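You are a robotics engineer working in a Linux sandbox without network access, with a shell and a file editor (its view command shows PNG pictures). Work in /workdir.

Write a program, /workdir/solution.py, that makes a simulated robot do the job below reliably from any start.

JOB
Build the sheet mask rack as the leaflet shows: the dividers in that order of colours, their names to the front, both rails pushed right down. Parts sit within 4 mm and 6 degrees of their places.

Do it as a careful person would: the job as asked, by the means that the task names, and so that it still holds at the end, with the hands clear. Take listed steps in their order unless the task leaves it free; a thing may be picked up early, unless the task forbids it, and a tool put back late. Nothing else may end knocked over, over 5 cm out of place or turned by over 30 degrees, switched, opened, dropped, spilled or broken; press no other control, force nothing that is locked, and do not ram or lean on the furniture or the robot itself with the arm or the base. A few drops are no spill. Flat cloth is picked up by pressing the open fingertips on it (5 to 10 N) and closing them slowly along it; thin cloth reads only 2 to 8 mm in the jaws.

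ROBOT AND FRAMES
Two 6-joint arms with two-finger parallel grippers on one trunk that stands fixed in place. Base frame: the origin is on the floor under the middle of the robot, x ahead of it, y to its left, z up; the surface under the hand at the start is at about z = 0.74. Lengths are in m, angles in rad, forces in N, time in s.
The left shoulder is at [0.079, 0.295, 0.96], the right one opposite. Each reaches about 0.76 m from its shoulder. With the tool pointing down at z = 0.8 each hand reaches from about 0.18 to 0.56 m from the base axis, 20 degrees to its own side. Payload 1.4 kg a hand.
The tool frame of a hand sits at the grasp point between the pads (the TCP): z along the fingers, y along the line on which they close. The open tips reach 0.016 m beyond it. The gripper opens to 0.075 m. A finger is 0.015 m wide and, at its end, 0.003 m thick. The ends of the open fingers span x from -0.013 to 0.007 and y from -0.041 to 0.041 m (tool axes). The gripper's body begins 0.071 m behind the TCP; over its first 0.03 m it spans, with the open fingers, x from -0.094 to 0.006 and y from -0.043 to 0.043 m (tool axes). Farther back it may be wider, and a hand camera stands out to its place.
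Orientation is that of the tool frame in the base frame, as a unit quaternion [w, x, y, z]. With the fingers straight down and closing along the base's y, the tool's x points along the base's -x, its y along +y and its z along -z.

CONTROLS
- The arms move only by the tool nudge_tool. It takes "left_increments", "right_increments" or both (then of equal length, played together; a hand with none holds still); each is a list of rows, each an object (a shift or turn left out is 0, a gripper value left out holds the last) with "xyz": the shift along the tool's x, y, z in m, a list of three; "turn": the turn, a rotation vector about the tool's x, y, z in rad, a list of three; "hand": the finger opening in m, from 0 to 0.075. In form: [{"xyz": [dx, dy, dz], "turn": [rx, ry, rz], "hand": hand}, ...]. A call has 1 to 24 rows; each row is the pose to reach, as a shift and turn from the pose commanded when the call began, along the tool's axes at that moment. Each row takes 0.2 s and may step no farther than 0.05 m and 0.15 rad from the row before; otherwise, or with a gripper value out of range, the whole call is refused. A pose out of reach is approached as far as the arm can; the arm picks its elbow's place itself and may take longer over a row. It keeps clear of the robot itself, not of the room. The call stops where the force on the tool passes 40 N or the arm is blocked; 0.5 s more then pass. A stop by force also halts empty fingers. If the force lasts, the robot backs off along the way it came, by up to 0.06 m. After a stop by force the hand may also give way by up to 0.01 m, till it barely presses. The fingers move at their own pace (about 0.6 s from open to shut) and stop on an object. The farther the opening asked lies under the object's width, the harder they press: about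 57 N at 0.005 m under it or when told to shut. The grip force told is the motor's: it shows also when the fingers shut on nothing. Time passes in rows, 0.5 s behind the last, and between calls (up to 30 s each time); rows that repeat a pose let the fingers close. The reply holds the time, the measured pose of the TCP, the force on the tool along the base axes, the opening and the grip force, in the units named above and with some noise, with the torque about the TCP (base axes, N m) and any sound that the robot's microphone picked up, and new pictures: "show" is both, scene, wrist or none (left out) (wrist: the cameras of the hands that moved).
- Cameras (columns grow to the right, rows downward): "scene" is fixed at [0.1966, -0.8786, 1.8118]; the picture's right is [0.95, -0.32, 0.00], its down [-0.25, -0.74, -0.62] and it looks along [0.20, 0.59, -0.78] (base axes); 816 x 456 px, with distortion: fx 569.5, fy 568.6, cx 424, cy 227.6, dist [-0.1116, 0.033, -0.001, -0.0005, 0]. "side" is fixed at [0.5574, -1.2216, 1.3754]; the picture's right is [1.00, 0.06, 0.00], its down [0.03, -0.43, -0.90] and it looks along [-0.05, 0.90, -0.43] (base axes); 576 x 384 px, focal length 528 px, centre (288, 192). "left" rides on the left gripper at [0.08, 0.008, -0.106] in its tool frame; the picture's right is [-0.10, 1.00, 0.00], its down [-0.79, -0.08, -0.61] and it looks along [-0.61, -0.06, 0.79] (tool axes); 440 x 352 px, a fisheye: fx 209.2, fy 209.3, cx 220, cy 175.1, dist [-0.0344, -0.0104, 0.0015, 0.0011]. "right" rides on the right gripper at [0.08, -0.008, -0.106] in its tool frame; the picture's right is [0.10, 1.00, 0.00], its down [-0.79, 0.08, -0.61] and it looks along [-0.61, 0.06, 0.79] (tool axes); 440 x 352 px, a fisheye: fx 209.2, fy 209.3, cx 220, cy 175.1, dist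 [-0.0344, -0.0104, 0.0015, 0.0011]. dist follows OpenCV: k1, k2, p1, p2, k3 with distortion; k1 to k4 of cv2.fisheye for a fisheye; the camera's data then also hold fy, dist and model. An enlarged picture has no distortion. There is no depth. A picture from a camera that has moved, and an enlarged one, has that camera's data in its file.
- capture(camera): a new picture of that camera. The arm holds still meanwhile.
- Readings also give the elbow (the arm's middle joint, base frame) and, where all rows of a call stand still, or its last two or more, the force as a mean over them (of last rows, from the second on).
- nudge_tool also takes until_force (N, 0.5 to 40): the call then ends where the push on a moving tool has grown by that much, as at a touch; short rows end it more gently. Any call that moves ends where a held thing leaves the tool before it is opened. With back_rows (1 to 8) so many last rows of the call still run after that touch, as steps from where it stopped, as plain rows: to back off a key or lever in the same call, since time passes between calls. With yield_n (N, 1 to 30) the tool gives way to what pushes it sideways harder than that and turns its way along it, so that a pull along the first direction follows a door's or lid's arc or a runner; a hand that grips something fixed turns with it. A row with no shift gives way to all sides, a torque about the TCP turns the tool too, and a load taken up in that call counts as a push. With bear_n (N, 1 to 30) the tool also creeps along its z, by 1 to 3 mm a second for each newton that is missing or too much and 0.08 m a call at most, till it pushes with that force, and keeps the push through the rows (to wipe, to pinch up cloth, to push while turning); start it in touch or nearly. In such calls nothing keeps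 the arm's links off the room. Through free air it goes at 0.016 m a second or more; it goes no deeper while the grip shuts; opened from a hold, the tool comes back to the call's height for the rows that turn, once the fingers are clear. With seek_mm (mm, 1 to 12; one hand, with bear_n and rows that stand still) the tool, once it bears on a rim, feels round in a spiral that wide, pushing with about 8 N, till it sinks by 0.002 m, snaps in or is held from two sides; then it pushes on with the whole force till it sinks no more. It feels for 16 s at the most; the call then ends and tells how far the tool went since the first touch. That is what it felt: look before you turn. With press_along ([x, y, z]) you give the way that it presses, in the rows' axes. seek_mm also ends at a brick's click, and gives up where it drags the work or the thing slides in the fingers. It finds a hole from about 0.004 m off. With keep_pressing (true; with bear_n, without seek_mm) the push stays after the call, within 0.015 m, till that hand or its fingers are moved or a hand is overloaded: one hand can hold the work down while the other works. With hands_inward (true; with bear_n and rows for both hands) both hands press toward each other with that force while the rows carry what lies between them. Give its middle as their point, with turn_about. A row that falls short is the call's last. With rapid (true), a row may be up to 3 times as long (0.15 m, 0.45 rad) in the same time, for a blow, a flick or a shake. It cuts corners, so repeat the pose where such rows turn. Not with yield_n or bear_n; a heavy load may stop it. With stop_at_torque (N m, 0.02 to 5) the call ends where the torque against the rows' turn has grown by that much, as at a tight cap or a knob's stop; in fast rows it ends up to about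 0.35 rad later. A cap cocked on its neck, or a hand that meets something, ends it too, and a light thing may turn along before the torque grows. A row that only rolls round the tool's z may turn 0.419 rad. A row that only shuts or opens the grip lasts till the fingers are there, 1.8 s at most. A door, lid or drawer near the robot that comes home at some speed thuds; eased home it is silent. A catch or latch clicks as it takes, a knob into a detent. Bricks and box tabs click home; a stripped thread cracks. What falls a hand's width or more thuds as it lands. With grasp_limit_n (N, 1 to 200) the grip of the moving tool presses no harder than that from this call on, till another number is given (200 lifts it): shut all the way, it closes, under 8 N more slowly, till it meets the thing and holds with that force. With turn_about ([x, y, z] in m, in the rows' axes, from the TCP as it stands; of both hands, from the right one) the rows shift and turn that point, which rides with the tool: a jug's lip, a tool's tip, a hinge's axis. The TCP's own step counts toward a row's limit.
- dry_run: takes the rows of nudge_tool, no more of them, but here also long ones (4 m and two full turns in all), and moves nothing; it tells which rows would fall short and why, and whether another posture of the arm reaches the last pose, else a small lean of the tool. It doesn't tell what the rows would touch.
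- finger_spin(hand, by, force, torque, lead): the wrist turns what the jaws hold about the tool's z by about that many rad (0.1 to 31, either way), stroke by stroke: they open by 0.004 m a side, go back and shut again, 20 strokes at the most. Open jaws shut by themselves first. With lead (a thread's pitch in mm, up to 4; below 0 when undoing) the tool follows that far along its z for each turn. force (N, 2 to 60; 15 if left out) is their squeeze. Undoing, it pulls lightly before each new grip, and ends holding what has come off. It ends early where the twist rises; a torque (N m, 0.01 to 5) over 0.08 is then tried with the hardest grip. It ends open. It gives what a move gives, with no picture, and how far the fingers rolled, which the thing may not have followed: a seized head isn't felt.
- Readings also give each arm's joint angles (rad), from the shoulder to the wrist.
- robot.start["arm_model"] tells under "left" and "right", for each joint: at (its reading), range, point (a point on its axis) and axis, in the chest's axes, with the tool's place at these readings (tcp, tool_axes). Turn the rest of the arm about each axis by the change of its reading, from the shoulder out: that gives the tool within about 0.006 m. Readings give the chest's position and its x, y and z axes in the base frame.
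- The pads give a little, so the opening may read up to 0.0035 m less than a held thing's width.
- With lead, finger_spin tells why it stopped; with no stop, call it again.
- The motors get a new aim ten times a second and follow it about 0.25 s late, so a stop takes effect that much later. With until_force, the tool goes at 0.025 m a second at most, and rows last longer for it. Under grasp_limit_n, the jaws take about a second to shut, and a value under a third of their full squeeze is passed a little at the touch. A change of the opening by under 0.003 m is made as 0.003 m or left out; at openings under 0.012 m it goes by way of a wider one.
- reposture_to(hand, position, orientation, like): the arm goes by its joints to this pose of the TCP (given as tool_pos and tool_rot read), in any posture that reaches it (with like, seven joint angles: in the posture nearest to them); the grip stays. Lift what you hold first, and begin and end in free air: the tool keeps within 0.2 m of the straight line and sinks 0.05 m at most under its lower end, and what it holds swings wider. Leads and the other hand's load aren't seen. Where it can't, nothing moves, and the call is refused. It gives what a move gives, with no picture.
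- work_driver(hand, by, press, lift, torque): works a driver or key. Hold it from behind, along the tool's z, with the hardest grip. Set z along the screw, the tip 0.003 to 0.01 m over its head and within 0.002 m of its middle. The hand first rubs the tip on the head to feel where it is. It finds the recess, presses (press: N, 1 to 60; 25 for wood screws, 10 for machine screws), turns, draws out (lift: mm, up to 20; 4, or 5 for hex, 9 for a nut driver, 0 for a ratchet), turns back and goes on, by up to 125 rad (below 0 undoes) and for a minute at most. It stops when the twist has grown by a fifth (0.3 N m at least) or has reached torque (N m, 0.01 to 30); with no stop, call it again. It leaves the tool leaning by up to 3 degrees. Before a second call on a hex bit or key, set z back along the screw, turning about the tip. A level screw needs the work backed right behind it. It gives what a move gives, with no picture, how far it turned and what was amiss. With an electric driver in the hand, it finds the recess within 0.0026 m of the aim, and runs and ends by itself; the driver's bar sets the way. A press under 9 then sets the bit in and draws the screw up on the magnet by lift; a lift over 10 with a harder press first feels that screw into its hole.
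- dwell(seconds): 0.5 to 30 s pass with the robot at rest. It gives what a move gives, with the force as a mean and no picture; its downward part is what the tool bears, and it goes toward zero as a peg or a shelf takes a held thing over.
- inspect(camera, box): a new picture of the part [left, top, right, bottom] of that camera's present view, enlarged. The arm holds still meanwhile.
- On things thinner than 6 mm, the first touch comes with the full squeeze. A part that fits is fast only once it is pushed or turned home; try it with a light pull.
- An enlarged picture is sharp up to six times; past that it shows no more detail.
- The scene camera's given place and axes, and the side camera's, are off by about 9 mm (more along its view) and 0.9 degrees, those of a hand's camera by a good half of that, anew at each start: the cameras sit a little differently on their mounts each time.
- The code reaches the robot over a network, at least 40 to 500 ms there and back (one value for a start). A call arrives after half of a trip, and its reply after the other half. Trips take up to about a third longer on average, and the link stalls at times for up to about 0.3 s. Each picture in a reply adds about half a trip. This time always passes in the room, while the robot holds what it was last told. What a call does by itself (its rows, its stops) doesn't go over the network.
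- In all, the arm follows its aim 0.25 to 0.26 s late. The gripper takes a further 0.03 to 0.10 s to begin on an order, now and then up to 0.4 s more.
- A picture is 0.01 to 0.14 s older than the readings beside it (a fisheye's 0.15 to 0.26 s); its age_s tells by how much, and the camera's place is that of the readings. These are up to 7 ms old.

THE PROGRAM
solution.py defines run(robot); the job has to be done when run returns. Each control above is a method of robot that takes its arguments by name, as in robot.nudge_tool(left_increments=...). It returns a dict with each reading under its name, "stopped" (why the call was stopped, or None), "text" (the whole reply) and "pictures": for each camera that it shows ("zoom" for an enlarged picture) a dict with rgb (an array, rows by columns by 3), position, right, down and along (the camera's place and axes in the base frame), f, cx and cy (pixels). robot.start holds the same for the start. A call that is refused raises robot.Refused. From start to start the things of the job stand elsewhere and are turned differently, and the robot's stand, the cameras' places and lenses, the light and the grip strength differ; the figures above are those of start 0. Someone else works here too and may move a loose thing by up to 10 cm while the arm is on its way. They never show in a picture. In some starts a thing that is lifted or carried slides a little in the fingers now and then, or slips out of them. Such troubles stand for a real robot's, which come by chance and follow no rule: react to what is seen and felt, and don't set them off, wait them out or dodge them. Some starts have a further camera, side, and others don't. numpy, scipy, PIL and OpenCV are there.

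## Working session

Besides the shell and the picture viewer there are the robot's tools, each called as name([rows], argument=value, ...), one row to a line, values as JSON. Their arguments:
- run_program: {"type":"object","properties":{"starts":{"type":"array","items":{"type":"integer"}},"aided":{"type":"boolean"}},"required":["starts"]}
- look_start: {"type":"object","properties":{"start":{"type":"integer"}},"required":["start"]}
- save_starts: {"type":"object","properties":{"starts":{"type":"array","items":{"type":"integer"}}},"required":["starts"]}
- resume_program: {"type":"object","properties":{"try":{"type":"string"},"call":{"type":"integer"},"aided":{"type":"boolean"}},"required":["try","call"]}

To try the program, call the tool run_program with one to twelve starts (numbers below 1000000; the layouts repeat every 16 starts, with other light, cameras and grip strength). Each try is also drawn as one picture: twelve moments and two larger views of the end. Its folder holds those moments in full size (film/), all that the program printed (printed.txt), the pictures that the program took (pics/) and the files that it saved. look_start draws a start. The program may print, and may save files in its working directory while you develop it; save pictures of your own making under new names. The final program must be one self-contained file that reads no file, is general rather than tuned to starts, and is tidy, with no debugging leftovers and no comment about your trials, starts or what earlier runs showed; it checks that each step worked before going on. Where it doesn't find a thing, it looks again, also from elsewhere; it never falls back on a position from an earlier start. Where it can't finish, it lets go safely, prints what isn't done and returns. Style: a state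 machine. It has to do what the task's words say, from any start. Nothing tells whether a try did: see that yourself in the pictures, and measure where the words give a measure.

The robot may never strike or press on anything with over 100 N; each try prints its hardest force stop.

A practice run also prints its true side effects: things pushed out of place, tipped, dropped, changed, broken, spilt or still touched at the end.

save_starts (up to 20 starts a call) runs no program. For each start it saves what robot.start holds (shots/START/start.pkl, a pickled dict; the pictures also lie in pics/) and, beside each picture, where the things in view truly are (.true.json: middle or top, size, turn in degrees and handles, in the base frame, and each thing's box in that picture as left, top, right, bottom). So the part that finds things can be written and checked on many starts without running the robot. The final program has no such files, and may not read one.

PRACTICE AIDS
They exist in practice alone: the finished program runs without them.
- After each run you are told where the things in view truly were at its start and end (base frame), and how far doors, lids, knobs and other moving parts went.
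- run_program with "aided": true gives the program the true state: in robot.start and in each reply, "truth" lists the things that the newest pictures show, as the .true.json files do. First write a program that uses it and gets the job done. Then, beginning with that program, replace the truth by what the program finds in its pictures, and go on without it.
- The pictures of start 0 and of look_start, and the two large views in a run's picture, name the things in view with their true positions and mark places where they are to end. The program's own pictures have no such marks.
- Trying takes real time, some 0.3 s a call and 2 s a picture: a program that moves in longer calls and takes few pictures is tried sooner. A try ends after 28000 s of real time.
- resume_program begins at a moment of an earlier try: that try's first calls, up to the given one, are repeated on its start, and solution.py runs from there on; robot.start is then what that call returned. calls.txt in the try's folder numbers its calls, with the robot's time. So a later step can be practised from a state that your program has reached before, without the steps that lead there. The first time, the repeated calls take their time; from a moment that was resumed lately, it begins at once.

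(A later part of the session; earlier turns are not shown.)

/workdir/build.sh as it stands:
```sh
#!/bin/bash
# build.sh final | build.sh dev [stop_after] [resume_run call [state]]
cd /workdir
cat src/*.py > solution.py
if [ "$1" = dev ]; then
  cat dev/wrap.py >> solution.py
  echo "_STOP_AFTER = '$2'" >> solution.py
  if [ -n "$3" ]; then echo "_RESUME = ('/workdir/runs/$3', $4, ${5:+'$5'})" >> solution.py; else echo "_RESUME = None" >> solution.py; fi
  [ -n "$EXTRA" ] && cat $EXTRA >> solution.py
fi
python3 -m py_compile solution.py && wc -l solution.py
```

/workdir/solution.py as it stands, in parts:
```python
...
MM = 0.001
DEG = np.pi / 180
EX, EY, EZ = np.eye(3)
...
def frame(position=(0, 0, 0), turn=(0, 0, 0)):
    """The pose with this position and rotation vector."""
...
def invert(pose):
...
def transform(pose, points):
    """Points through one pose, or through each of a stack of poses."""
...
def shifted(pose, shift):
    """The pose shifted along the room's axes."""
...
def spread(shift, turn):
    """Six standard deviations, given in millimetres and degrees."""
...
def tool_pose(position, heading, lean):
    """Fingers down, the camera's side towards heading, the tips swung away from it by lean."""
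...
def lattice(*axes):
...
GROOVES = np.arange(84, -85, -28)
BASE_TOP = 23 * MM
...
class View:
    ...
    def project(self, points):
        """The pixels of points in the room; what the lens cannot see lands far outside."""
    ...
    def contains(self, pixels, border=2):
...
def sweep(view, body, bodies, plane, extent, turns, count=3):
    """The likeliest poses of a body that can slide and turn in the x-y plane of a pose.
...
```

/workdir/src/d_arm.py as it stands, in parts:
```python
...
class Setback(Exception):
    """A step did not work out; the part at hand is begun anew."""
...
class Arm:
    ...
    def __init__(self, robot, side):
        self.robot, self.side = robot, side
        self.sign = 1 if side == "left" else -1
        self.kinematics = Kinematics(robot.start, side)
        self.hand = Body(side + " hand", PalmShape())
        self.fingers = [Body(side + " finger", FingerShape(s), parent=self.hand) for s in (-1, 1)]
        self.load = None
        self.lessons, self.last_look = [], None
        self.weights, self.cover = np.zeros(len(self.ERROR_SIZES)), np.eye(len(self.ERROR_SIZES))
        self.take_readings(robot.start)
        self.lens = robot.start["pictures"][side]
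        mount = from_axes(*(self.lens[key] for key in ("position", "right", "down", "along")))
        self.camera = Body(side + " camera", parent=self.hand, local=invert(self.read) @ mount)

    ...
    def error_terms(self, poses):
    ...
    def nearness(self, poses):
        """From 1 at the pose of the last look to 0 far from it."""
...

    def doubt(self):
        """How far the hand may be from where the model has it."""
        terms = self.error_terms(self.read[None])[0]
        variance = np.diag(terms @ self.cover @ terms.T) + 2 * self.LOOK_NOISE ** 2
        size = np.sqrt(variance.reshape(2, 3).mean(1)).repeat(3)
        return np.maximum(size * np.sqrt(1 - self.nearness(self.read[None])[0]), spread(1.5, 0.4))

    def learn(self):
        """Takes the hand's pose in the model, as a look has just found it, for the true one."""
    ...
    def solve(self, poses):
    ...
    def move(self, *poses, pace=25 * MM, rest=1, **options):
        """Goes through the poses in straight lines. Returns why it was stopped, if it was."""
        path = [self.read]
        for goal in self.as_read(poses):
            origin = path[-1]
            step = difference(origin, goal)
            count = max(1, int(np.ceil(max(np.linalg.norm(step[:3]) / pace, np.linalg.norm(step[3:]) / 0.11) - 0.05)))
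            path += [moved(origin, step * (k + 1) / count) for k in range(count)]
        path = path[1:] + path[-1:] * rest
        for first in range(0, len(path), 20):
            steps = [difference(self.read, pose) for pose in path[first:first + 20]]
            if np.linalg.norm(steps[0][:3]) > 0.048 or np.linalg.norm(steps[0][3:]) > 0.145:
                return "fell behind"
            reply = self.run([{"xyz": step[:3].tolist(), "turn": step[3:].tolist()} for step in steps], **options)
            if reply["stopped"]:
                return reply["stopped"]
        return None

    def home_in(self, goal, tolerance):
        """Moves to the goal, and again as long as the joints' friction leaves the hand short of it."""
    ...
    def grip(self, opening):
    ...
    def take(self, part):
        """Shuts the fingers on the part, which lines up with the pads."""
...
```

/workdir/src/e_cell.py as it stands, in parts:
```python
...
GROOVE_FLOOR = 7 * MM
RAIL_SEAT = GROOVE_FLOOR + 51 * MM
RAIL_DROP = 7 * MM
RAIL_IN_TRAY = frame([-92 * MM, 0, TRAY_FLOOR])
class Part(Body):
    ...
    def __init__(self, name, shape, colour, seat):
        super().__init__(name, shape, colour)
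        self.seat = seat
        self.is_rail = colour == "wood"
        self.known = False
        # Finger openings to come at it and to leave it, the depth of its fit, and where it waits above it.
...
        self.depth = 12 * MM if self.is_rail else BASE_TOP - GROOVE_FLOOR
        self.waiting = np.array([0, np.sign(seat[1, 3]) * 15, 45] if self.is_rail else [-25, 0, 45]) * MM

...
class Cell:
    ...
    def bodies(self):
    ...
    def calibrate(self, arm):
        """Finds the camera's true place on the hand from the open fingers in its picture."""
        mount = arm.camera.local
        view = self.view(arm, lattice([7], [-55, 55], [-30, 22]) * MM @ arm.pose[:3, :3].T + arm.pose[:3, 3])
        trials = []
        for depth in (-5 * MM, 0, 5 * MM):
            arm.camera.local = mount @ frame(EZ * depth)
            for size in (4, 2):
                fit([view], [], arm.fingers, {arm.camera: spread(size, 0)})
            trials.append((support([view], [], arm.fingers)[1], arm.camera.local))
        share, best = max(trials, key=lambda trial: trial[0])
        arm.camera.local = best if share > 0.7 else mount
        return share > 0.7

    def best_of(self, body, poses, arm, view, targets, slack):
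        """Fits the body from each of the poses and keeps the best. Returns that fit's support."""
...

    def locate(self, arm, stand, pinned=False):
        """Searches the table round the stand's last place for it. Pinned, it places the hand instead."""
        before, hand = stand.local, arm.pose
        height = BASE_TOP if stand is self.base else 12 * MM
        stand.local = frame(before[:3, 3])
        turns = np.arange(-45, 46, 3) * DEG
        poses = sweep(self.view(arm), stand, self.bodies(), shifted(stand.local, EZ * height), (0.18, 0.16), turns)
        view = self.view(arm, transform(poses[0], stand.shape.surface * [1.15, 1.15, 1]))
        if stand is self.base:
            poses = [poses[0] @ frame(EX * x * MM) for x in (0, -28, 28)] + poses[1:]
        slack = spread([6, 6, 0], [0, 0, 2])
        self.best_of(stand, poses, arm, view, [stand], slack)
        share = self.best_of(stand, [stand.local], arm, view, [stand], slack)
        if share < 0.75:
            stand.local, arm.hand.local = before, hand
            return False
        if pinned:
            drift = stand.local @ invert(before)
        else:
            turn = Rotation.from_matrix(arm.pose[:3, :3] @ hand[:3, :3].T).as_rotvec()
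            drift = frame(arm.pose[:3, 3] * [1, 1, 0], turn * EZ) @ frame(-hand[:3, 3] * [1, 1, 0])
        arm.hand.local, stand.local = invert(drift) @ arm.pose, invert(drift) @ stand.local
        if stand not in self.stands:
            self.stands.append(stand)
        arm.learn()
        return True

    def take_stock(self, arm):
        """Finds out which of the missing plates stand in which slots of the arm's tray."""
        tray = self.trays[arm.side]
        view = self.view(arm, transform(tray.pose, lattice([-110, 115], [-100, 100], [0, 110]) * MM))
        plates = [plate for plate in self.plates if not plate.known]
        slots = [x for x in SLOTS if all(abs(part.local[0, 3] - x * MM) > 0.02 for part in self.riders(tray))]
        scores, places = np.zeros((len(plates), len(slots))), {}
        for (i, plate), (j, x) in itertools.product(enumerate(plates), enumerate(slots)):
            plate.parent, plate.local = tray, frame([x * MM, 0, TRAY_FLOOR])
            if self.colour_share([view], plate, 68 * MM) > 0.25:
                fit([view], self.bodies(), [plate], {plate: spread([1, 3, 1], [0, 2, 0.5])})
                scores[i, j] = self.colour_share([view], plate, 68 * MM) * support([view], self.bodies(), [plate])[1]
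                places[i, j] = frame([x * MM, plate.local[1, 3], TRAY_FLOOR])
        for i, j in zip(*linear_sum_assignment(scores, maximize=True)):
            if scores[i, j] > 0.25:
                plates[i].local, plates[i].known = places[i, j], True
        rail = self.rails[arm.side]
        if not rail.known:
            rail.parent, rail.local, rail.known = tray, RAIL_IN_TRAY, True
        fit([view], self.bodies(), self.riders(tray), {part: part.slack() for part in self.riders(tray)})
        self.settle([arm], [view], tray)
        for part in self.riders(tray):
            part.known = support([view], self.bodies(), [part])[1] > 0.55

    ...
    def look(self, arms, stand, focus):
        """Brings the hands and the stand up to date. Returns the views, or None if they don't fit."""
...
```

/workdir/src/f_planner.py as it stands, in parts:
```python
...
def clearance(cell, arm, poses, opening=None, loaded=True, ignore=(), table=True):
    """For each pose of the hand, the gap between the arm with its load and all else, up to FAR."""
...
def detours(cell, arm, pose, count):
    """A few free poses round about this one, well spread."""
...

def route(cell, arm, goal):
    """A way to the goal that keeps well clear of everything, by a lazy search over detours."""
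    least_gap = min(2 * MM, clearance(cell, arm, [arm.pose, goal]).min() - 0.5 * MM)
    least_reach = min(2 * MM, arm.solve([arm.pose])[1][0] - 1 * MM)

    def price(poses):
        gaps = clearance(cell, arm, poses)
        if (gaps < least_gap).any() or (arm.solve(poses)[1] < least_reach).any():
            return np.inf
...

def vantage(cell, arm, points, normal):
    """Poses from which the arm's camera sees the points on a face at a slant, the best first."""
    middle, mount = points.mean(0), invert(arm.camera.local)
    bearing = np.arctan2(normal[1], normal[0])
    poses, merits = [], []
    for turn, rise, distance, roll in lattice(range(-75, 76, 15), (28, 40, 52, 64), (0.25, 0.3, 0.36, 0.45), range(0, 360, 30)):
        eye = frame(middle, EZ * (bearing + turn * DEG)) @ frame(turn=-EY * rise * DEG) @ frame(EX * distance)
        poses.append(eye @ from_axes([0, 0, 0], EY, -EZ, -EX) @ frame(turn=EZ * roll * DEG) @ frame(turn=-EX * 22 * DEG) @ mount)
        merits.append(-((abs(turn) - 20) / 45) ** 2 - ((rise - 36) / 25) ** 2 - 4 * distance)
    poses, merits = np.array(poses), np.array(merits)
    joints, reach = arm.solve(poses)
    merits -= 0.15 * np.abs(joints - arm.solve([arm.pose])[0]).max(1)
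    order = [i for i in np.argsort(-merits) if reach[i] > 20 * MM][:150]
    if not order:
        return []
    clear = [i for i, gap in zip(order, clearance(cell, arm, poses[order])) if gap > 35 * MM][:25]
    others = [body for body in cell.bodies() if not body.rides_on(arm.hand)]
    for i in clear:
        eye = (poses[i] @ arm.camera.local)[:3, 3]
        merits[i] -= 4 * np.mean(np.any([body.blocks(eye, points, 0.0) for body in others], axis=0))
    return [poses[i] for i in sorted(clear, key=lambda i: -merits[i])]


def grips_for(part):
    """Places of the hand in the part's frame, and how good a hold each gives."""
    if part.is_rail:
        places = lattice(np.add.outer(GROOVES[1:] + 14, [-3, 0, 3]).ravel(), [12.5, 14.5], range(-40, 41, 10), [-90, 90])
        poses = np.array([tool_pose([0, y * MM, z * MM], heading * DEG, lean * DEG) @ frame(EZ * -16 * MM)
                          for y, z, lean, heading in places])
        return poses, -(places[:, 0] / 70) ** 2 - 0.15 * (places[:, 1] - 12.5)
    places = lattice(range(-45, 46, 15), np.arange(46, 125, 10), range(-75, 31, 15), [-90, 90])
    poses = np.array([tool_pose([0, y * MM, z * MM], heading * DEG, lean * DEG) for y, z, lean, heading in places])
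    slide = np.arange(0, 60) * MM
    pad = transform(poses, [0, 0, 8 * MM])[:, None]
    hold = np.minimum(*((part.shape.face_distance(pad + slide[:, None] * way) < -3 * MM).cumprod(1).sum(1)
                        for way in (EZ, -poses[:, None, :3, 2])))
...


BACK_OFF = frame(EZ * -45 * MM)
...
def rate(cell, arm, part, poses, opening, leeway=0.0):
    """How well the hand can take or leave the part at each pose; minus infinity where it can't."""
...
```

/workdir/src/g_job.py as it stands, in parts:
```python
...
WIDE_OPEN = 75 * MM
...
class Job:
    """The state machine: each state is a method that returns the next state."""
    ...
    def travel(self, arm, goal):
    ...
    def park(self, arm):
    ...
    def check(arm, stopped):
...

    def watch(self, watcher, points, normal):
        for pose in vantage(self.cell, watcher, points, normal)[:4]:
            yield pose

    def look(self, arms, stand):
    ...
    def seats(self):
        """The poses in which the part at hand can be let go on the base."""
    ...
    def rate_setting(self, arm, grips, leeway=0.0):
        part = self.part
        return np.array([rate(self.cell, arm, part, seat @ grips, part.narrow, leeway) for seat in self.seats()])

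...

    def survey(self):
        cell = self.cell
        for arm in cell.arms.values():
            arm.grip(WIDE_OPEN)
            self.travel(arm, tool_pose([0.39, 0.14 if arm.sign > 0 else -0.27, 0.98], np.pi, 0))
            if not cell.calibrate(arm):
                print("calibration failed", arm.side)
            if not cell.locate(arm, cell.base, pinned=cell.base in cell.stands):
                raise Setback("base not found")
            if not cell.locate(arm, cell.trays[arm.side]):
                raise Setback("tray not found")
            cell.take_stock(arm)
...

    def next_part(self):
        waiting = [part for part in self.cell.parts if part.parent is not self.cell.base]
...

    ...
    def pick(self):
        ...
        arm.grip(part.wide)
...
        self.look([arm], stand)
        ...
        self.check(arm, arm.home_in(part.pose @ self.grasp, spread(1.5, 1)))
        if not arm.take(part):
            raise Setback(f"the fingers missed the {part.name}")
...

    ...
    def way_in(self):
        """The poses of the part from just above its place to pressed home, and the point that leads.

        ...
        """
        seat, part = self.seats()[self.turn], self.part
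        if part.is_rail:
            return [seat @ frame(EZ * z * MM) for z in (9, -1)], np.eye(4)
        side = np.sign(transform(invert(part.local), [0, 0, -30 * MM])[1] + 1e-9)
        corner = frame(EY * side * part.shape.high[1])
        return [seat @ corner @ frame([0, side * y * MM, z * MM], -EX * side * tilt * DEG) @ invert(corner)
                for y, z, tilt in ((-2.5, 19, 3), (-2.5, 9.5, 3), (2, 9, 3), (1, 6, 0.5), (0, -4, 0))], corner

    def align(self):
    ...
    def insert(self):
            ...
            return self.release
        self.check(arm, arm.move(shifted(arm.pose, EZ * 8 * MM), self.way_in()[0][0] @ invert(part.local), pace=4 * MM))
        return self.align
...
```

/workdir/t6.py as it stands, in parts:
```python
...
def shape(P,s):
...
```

View /workdir/v/a.png

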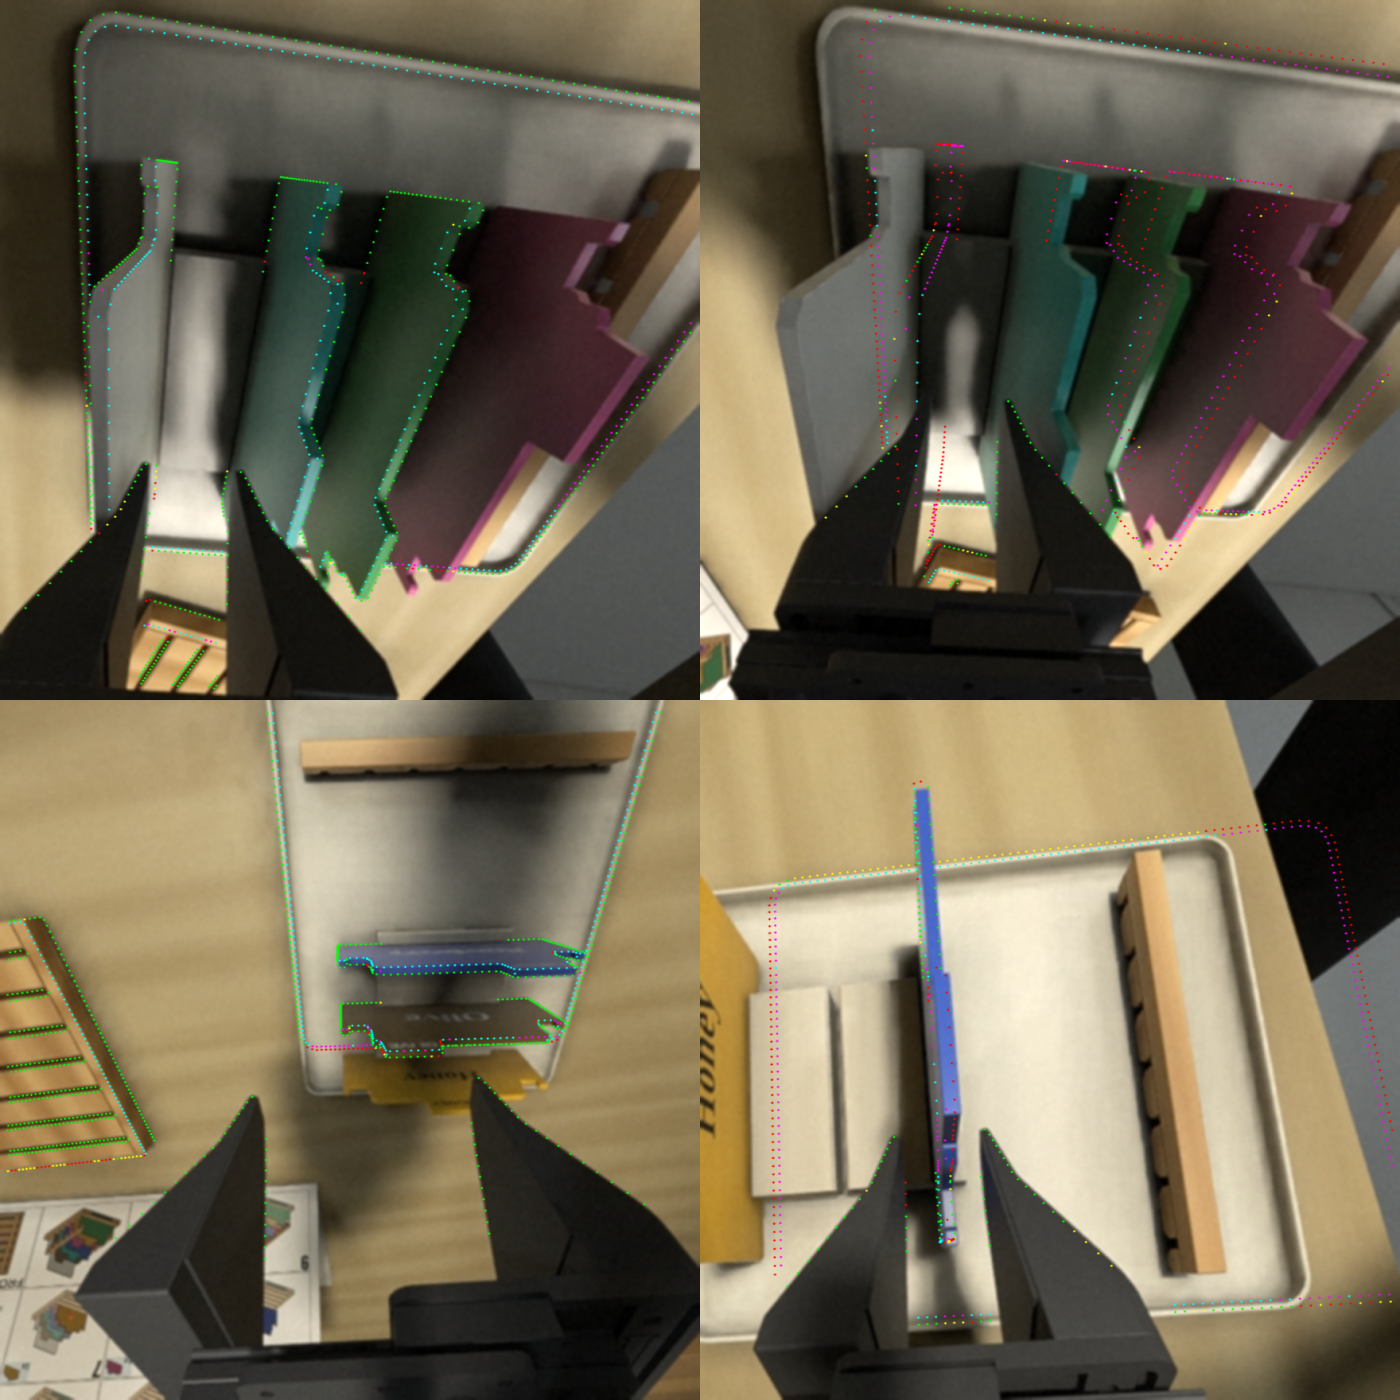

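```bash
cd /workdir && python3 - <<'E'
p='src/f_planner.py'; s=open(p).read()
a=s.index("        places = lattice(np.add.outer("); b=s.index("    places = lattice(range(-45, 46, 15), np.arange(46")
s=s[:a]+'''        gaps = GROOVES[1:] + 14
        places = np.vstack([lattice(np.add.outer(gaps, range(-3, 4)).ravel(), [20], [-90, 90]),
                            lattice(gaps, [-40, -20, 0], [-90, 90])])
        poses = np.array([tool_pose([0, y * MM, 14.5 * MM], heading * DEG, lean * DEG) @ frame(EZ * -16 * MM)
                          for y, lean, heading in places])
        return poses, -0.5 * (places[:, 0] / 70) ** 2
'''+s[b:]
s=s.replace('''def vantage(''','''def overview(arm, place):
    """The pose within reach from which the camera best looks down on this place of the table."""
    shifts = lattice(np.arange(-0.2, 0.11, 0.02), np.arange(-0.3, 0.31, 0.03), [-0.02, 0])
    poses = np.array([tool_pose(np.r_[place[0] - 0.025, place[1], 0.98] + shift, np.pi, 0) for shift in shifts])
    able = (arm.solve(poses)[1] > 10 * MM) & (poses[:, 0, 3] > 0.26)
    return poses[np.argmin(np.linalg.norm(shifts * [1, 0.5, 2], axis=1) + ~able)]


def vantage(''')
open(p,'w').write(s)

p='src/e_cell.py'; s=open(p).read()
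s=s.replace("RAIL_DROP = 7 * MM","RAIL_DROP = 6 * MM")
s=s.replace("self.wide, self.narrow = 2 * shape.high[0] + 22 * MM, 2 * shape.high[0] + 5 * MM","self.wide, self.narrow = 2 * shape.high[0] + np.array([22, 3 if self.is_rail else 5]) * MM")
s=s.replace("        self.depth = 12 * MM if self.is_rail else BASE_TOP - GROOVE_FLOOR\n","")
s=s.replace("to leave it, the depth of its fit, and where","to leave it, and where")
s=s.replace("np.array([0, np.sign(seat[1, 3]) * 15, 45] if self.is_rail","np.array([0, np.sign(seat[1, 3]) * 25, 35] if self.is_rail")
a=s.index("    def locate("); b=s.index("    def take_stock(")
s=s[:a]+'''    def locate(self, arm, stand, pinned=False):
        """Searches the table round the stand's last place for it. Pinned, it places the hand instead.

        A find counts only if the whole stand is in the picture; less is kept as a hint.
        """
        before, hand = stand.local, arm.pose
        height, pitch = (BASE_TOP, 28 * MM) if stand is self.base else (12 * MM, 45 * MM)
        stand.local = frame(before[:3, 3])
        turns = np.arange(-45, 46, 3) * DEG
        poses = sweep(self.view(arm), stand, self.bodies(), shifted(stand.local, EZ * height), (0.18, 0.16), turns)
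        view = self.view(arm, transform(poses[0], stand.shape.surface * [1.4, 1.15, 1]))
        poses += [poses[0] @ frame(EX * x) for x in (-pitch, pitch)]
        slack = spread([6, 6, 0], [0, 0, 2])
        self.best_of(stand, poses, arm, view, [stand], slack)
        share = self.best_of(stand, [stand.local], arm, view, [stand], slack)
        whole = view.contains(view.project(transform(stand.pose, stand.shape.surface))).mean() > 0.93
        if pinned:
            drift = stand.local @ invert(before)
        else:
            turn = Rotation.from_matrix(arm.pose[:3, :3] @ hand[:3, :3].T).as_rotvec()
            drift = frame(arm.pose[:3, 3] * [1, 1, 0], turn * EZ) @ frame(-hand[:3, 3] * [1, 1, 0])
        arm.hand.local, stand.local = invert(drift) @ arm.pose, invert(drift) @ stand.local
        if share < 0.75 or not whole:
            arm.hand.local = hand
            if share < 0.6:
                stand.local = before
            return False
        if stand not in self.stands:
            self.stands.append(stand)
        arm.learn()
        return True

'''+s[b:]
open(p,'w').write(s)

p='src/g_job.py'; s=open(p).read()
a=s.index("    def survey(self):"); b=s.index("    def next_part(self):")
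s=s[:a]+'''    def survey(self):
        cell = self.cell
        for arm in cell.arms.values():
            arm.grip(WIDE_OPEN)
            self.find(arm, cell.base, pinned=cell.base in cell.stands)
            self.find(arm, cell.trays[arm.side])
            cell.take_stock(arm)
            self.park(arm)
        return self.next_part

'''+s[b:]
s=s.replace('''    def watch(self, watcher, points, normal):
        for pose in vantage(self.cell, watcher, points, normal)[:4]:
            yield pose
''','''    def find(self, arm, stand, pinned=False):
        for shift in ((0, 0), (0, 0), (-0.07, 0.05), (0.07, -0.05), (0, 0.12), (0, -0.12), (0, 0)):
            self.travel(arm, overview(arm, stand.pose[:2, 3] + shift))
            if not arm.calibrated:
                self.cell.calibrate(arm)
            if self.cell.locate(arm, stand, pinned):
                return
        raise Setback(f"the {stand.name} is not to be seen")
''')
a=s.index("        self.travel(arm, part.rest_pose @ self.grasp @ BACK_OFF)"); b=s.index("        if not arm.take(part):")
s=s[:a]+'''        self.travel(arm, stand_off(self.cell, arm, part.rest_pose @ self.grasp))
        self.look([arm], stand)
        self.travel(arm, part.rest_pose @ self.grasp @ BACK_OFF)
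        self.look([arm], stand)
        part.local = invert(stand.pose) @ part.rest_pose
        self.check(arm, arm.move(part.pose @ self.grasp @ BACK_OFF, part.pose @ self.grasp, pace=12 * MM, rest=3))
        if part.is_rail:
            self.look([arm], stand)
            self.check(arm, arm.home_in(part.pose @ self.grasp, spread(0.7, 0.7)))
'''+s[b:]
s=s.replace('''        return np.array([rate(self.cell, arm, part, seat @ grips, part.narrow, leeway) for seat in self.seats()])''','''        leeway += 2 * MM * part.is_rail
        return np.array([rate(self.cell, arm, part, seat @ grips, part.narrow, leeway) for seat in self.seats()])''')
s=s.replace('''        if part.is_rail:
            return [seat @ frame(EZ * z * MM) for z in (9, -1)], np.eye(4)
''','''        if part.is_rail:
            level = self.cell.base.pose @ frame(part.seat[:3, 3])
            sways = [transform(plate.local, EZ * 62 * MM)[0] - plate.seat[0, 3] for plate in self.cell.plates]
            sway, inward = (max(sways) + min(sways)) / 2 / MM, -np.sign(part.seat[1, 3])
            return [level @ frame(np.array([x, y * inward, z]) * MM) @ invert(level) @ seat for x, y, z in
                    ((sway, 1.2, 8.5), (sway, 1.5, 3), (sway + 2, 1.5, 2), (sway - 2, 1.5, 1), (0, 0.5, -1), (0, 0, -4))], np.eye(4)
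''')
open(p,'w').write(s)
p='src/f_planner.py'; s=open(p).read()
s=s.replace('''def route(''','''def stand_off(cell, arm, grasp):
    """A pose near the grasp that is safe even before the hand has had a look."""
    poses = [grasp @ frame(EZ * -back * MM) for back in (60, 80, 100)] + detours(cell, arm, grasp @ BACK_OFF, 3)
    gaps, reach = clearance(cell, arm, poses), arm.solve(poses)[1]
    return poses[np.argmax(np.minimum(gaps, 10 * MM + 4 * arm.doubt_at(grasp)[0]) - (reach < 8 * MM))]


def route(''')
open(p,'w').write(s)
p='src/d_arm.py'; s=open(p).read()
s=s.replace('''    def doubt(self):
        """How far the hand may be from where the model has it."""
        terms = self.error_terms(self.read[None])[0]''','''    def doubt(self):
        return self.doubt_at(self.read)

    def doubt_at(self, pose):
        """How far the hand may be from where the model has it."""
        terms = self.error_terms(pose[None])[0]''')
s=s.replace("np.sqrt(1 - self.nearness(self.read[None])[0])","np.sqrt(1 - self.nearness(pose[None])[0])")
s=s.replace("        self.load = None\n","        self.load, self.calibrated = None, False\n")
open(p,'w').write(s)
p='src/e_cell.py'; s=open(p).read()
s=s.replace('''        arm.camera.local = best if share > 0.7 else mount
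        return share > 0.7
''','''        arm.calibrated = share > 0.7
        arm.camera.local = best if arm.calibrated else mount
        return arm.calibrated
''')
open(p,'w').write(s)
E
python3 dry.py 0  2>&1 | grep -v "NEXT_PART\|ALIGN\|INSERT\|RELEASE\|PLAN\|CARRY" | tail -7; ./build.sh dev left 013_start0 265 rails; cat >> solution.py <<'E'
def _rails(self):
    self.part = None
    return self.next_part
Job.rails = _rails
_ins = Job.insert
def _insert(self):
    _ins(self); return None
_rel = Job.release
E
sed -i 's/^_ins = Job.insert/_ins = None/; /^def _insert/,/^_rel/d' solution.py; python3 - <<'E'
s=open('/workdir/solution.py').read()
s=s.replace('''        self.check(arm, arm.move(shifted(arm.pose, EZ * 8 * MM), self.way_in()''','''        return None
        self.check(arm, arm.move(shifted(arm.pose, EZ * 8 * MM), self.way_in()''')
open('/workdir/solution.py','w').write(s)
E
```

```text
104 t289 cpu22 APPROACH honey divider left y-0 z66 h+1 l+30
114 t317 cpu24 PICK aloe divider right y+30 z66 h-1 l-15
120 t331 cpu25 APPROACH aloe divider right y+30 z66 h-1 l-15
131 t364 cpu27 PICK left rail right y-45 z30 h-1 l+20
140 t386 cpu28 APPROACH left rail right y-45 z30 h-1 l+20
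148 t407 cpu29 PICK right rail right y+48 z30 h+1 l+20
155 t421 cpu30 APPROACH right rail right y+48 z30 h+1 l+20
1651 solution.py
```

resume_program(try="013_start0", call=265, aided=true)

```text
start 0: the program ran to its end; ended at 550 s after 43 calls; force stops 0; side effects: file rail0 is still touched; file pomegranate is still touched; picture: runs/014_start0/film.png
truly, at the start (base frame, m): grooved base middle [0.45, -0.15, 0.751], turned -90.0 degrees; back plate middle [0.546, -0.382, 0.811], turned -90.0 degrees; olive divider middle [0.491, 0.122, 0.801], turned -90.0 degrees; cucumber divider middle [0.496, -0.382, 0.801], turned -90.0 degrees; blueberry divider middle [0.446, 0.122, 0.801], turned -90.0 degrees; pomegranate divider middle [0.408, -0.381, 0.795], turned -90.0 degrees; honey divider middle [0.538, 0.122, 0.795], turned -90.0 degrees; aloe divider middle [0.453, -0.382, 0.795], turned -90.0 degrees; notched rail middle [0.341, 0.122, 0.755], turned 0.0 degrees; notched rail middle [0.346, -0.381, 0.755], turned 0.0 degrees; left file tray middle [0.433, 0.122, 0.75], turned -90.0 degrees; right file tray middle [0.438, -0.381, 0.75], turned -90.0 degrees
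truly, at the end (base frame, m): grooved base middle [0.45, -0.15, 0.751], turned -90.0 degrees; back plate middle [0.538, -0.15, 0.814], turned -90.0 degrees; olive divider middle [0.506, -0.151, 0.804], turned -90.0 degrees; cucumber divider middle [0.481, -0.151, 0.804], turned -90.0 degrees; blueberry divider middle [0.45, -0.15, 0.804], turned -90.0 degrees; pomegranate divider middle [0.422, -0.151, 0.799], turned -90.0 degrees; honey divider middle [0.394, -0.15, 0.798], turned -90.0 degrees; aloe divider middle [0.368, -0.151, 0.798], turned -90.0 degrees; notched rail middle [0.453, -0.084, 0.825], turned -90.0 degrees; notched rail middle [0.346, -0.381, 0.755], turned 0.0 degrees; left file tray middle [0.433, 0.122, 0.75], turned -90.0 degrees; right file tray middle [0.438, -0.381, 0.75], turned -90.0 degrees; rack leaflet middle [0.756, -0.131, 0.873], turned -78.0 degrees
   call 306 STOP stopped in row 4 (right hand): the force on the tool changed by as much as was a
```

```bash
cd /workdir && cut -c1-200 runs/014_start0/trace.txt; python3 forces.py 014 303 307; python3 rp.py 014 305 308
```

```text
265 t477 cpu1 NEXT_PART  right 
265 t477 cpu1 PLAN left rail right 
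265 t477 cpu2 PICK left rail right y-44 z30 h-1 l+20
      270 look ok Ltray 1.9/0.2 Rhand 3.1/0.1 [r 217 0.92]
      272 look ok Ltray 0.3/0.1 Rhand 0.2/0.1 [r 212 0.92]
      274 look ok Ltray 1.5/0.1 Rhand 2.8/0.6 [r 198 0.92]
278 t503 cpu3 CARRY left rail right y-44 z30 h-1 l+20
278 t503 cpu4 APPROACH left rail right y-44 z30 h-1 l+20
281 t516 cpu5 ALIGN left rail right y-44 z30 h-1 l+20
      283 look ok base 2.1/0.2 Rhand 2.8/0.3 Lhand 3.9/0.3 load 3.1/0.7 [l 379 0.96] (109 0.94) [r 552 0.94] (53 0.87) off [  26.99    4.66   42.54    0.69    0.78 -179.97]
      287 look ok base 0.5/0.2 Rhand 1.6/0.6 Lhand 1.0/0.6 load 0.8/0.3 [l 401 0.88] (113 0.92) [r 411 0.89] (57 0.88) off [ -0.3   -4.12  15.91  -0.22  -0.3  179.9 ]
      291 look ok base 0.2/0.0 Rhand 0.8/0.2 Lhand 0.3/0.2 load 0.0/0.1 [l 402 0.88] (113 0.91) [r 404 0.90] (57 0.87) off [ -0.07  -4.03  14.81   0.1    0.06 179.94]
      295 look ok base 0.1/0.0 Rhand 0.8/0.1 Lhand 0.1/0.1 load 0.2/0.0 [l 403 0.89] (114 0.92) [r 404 0.90] (57 0.87) off [   0.23   -3.83   14.93   -0.11   -0.17 -179.7 ]
      299 look ok base 0.2/0.1 Rhand 0.9/0.2 Lhand 0.3/0.1 load 0.1/0.0 [l 403 0.90] (114 0.91) [r 407 0.89] (57 0.87) off [   0.19   -4.56   14.98    0.03   -0.14 -179.81]
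      303 look ok base 0.1/0.1 Rhand 0.4/0.2 Lhand 0.2/0.1 load 0.2/0.0 [l 399 0.89] (116 0.92) [r 396 0.89] (58 0.87) off [   0.1    -4.18   15.74    0.27   -0.55 -179.84]
305 t548 cpu15 INSERT left rail right y-42 z28 h-1 l+20
   call 306 STOP stopped in row 4 (right hand): the force on the tool changed by as much as was a  
      308 look ok base 0.2/0.0 Rhand 0.7/0.2 Lhand 0.1/0.0 load 0.1/0.1 [l 401 0.89] (114 0.92) [r 391 0.89] (58 0.88) off [   0.48   -4.34   15.54    0.25   -0.93 -179.68]
304 r t 546.4 5 rows last [ 1.3 -1.1  0.6] [0.2 0.4 0.1]  {} p [0.4148, -0.0843, 0.8402] F [-1.3, 4.2, 5.5] T [-0.53, -0.04, 0.04] w 0.0112 
305 r t 548.0 5 rows last [ 1.4 -0.7  0.3] [ 0.2  0.2 -0.2]  {} p [0.4148, -0.0842, 0.84] F [-0.4, 5.4, 6.7] T [-0.6, -0.05, 0.01] w 0.0112 
306 r t 549.4 10 rows last [ 9.   0.8 10.4] [ 0.1  0.1 -0. ]  {'until_force': 10} p [0.4147, -0.083, 0.8404] F [-1.4, 0.4, 2.8] T [-0.34, 0.05, 0.01] w 0.0112 STOP
305 cell.look True
308 cell.look True
```

View /workdir/v/a.png

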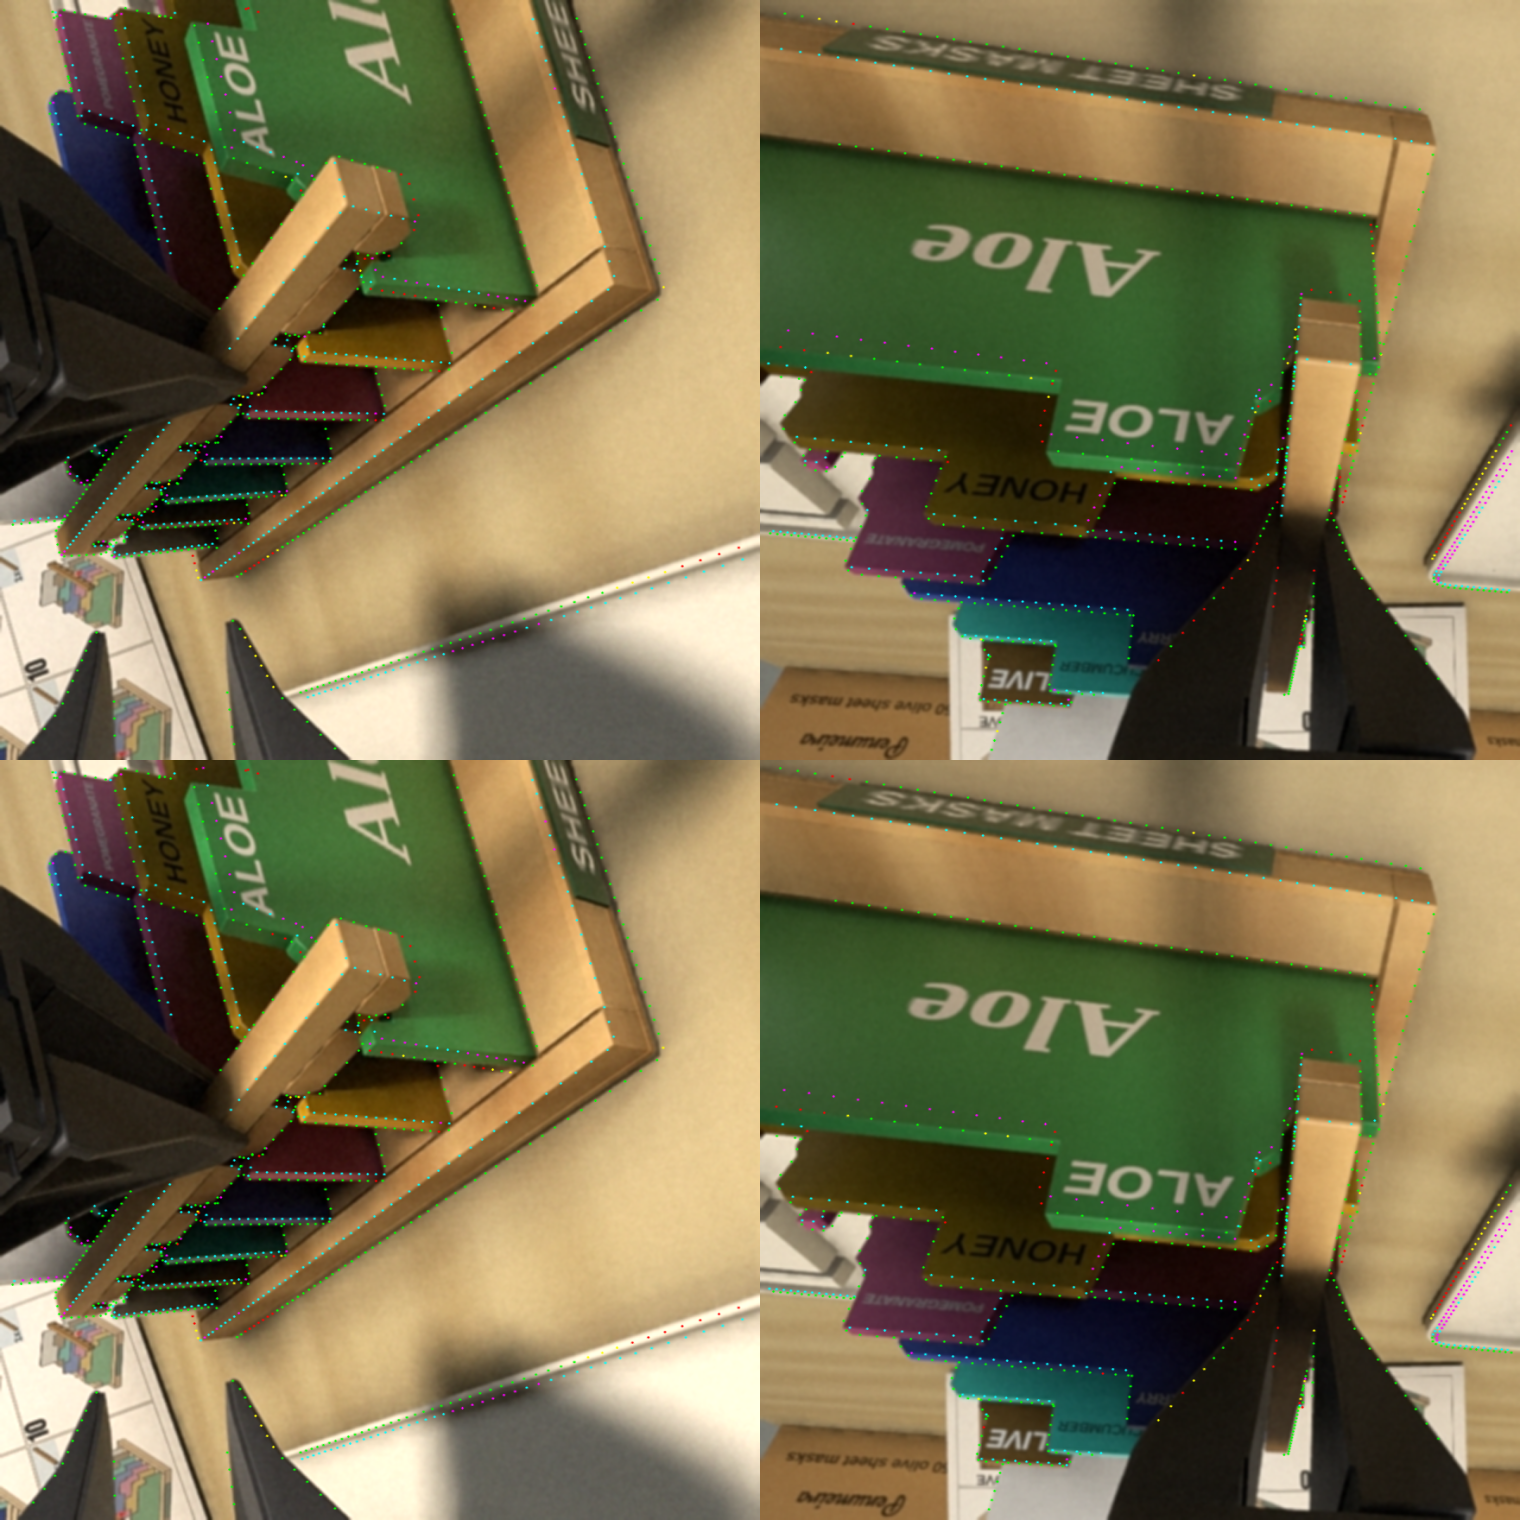

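```bash
cd /workdir && grep -o "^ *[0-9]* t[0-9]* cpu[0-9]* \(APPROACH\|RELEASE\|HAND_OVER\).*\|load [0-9.]*/[0-9.]*" runs/013_start5/trace.txt | tr '\n' ';' | sed 's/cpu[0-9]* //g'; echo; cat exp/e4.py | head -70; cut -c1-220 runs/006_start5/printed.txt | head -40
```

```text
 23 t34 APPROACH back plate right y-0 z85 h+1 l+0;load 0.6/0.3;load 0.7/0.1;load 1.1/0.1;load 0.2/0.1;load 0.3/0.1;load 0.2/0.1; 47 t69 RELEASE back plate right y+0 z85 h+1 l-0; 61 t97 HAND_OVER olive divider left y+29 z56 h-1 l-45;load 0.4/0.1;load 0.2/0.2;load 0.1/0.3; 76 t131 APPROACH olive divider right y-45 z78 h+1 l-45;load 2.0/0.7;load 1.0/0.4;load 0.3/0.1; 88 t152 RELEASE olive divider right y-45 z78 h+1 l-45;103 t185 APPROACH cucumber divider right y+0 z76 h-1 l-15;load 2.5/0.4;load 1.2/0.1;load 0.5/0.3;load 0.4/0.2;load 0.8/0.3;126 t230 RELEASE cucumber divider right y+0 z77 h-1 l-15;
def run(robot):
    import io,contextlib
    out=[]
    with contextlib.redirect_stdout(io.StringIO()): work(robot,out)
    print('\n'.join(out))
def work(robot,out):
    log=[];R=H(robot,'right',log);L=H(robot,'left',log)
    d=np.radians
    T={}
    def upd(r,tag,held=None):
        for t in r['truth']:
            n=t['name']+('' if 'rail' not in t['name'] else 'LR'[t['centre'][1]<-0.15])
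            if n in T and n!=held and n not in gone and np.linalg.norm(np.subtract(T[n]['centre'],t['centre']))>0.008: out.append(f"{tag} t={r.get('t')} MOVED {n} {T[n]['centre']} {T[n]['yaw']} -> {t['centre']} {t['yaw']} tilt {t['tilt']}")
            T[n]=t
    gone=set();upd(robot.start,'')
    def look(A,tag,held=None): A.pic();upd(log[-1]['r'],tag,held)
    for A,sg,nm in ((L,1,'olive divider'),(R,-1,'cucumber divider'),(L,1,'blueberry divider'),(R,-1,'pomegranate divider'),(L,1,'notched railL'),(R,-1,'notched railR')):
        rail='rail' in nm
        for k in range(2):
            t=T[nm];c=np.array(t['centre']);top=t['foot_top_z'][1];a=d(t['yaw']+(0 if rail else 90));n=np.array([np.cos(a),np.sin(a),0])
            Rg=toolR(a-sg*np.pi/2,0)
            if k==0: A.go([0.36,sg*0.3,0.96],toolR(d(180-sg*45),0),hand=0.03)
            A.go([c[0],c[1],0.885],Rg);look(A,'pre '+nm)
            if np.linalg.norm(c-T[nm]['centre'])<0.005: break
        c=np.array(T[nm]['centre']);z=0.771 if rail else top-0.022
        A.go([c[0],c[1],z],Rg,until_force=12);A.go(A.cp,hand=0.0,hold=2);g=A.cp.copy();w=[A.last[A.side+'_grip_width']]
        gone.add(nm);rel=[]
        for p in (g+[0,0,0.03],[min(g[0],0.44)+0.0*(g[0]>0),g[1],0],[0.36,sg*0.15,0.98],[0.36,sg*0.4,0.98],[0.3,sg*0.64,0.86]):
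            p=np.array(p)
            if p[2]==0: A.go([g[0]-0.02,g[1],0.93]);p[2]=0.98
            A.go(p,Rg if abs(p[1])<0.6 else toolR(a-sg*np.pi/2+sg*0.9,0));w.append(A.last[A.side+'_grip_width'])
            if len(w) in (2,5):
                look(A,'carry '+nm,nm);pp,RR=A.pose();rel.append((np.round(RR.T@(T[nm]['centre']-pp)*1e3).tolist(),T[nm]['tilt']))
        out.append(f'{nm[:9]} w {np.round(np.array(w)*1e3,1).tolist()} rel {rel}')
        A.go(A.cp,hand=0.04,hold=1);A.go([0.3,sg*0.5,0.97],toolR(d(180),0))
    R.go([0.42,-0.15,0.85],toolR(d(180),d(10)));look(R,'base')
    save([{k:v for k,v in e.items() if k!='pics'} for e in log])
olive div w [3.3, 3.3, 3.3, 3.3, 3.3, 3.3] rel [([2.0, 3.0, 33.0], 2), ([8.0, 0.0, 33.0], 2)]
cucumber  w [3.3, 3.3, 3.0, 3.0, 3.0, 3.0] rel [([-1.0, 1.0, 62.0], 0), ([-2.0, -1.0, 60.0], 1)]
blueberry w [3.3, 0.0, 0.0, 0.0, 0.0, 0.0] rel [([-2.0, -1.0, 65.0], 3), ([181.0, -44.0, 177.0], 6)]
pomegrana w [3.3, 3.3, 0.0, 0.0, 0.0, 0.0] rel [([1.0, 2.0, 28.0], 1), ([-39.0, -53.0, 211.0], 83)]
notched r w [11.5, 11.5, 11.5, 11.5, 11.5, 11.5] rel [([10.0, 2.0, 7.0], 1), ([17.0, 0.0, 8.0], 2)]
notched r w [0.0, 0.0, 0.0, 0.0, 0.0, 0.0] rel [([3.0, -1.0, 61.0], 3), ([-36.0, -57.0, 221.0], 3)]
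```

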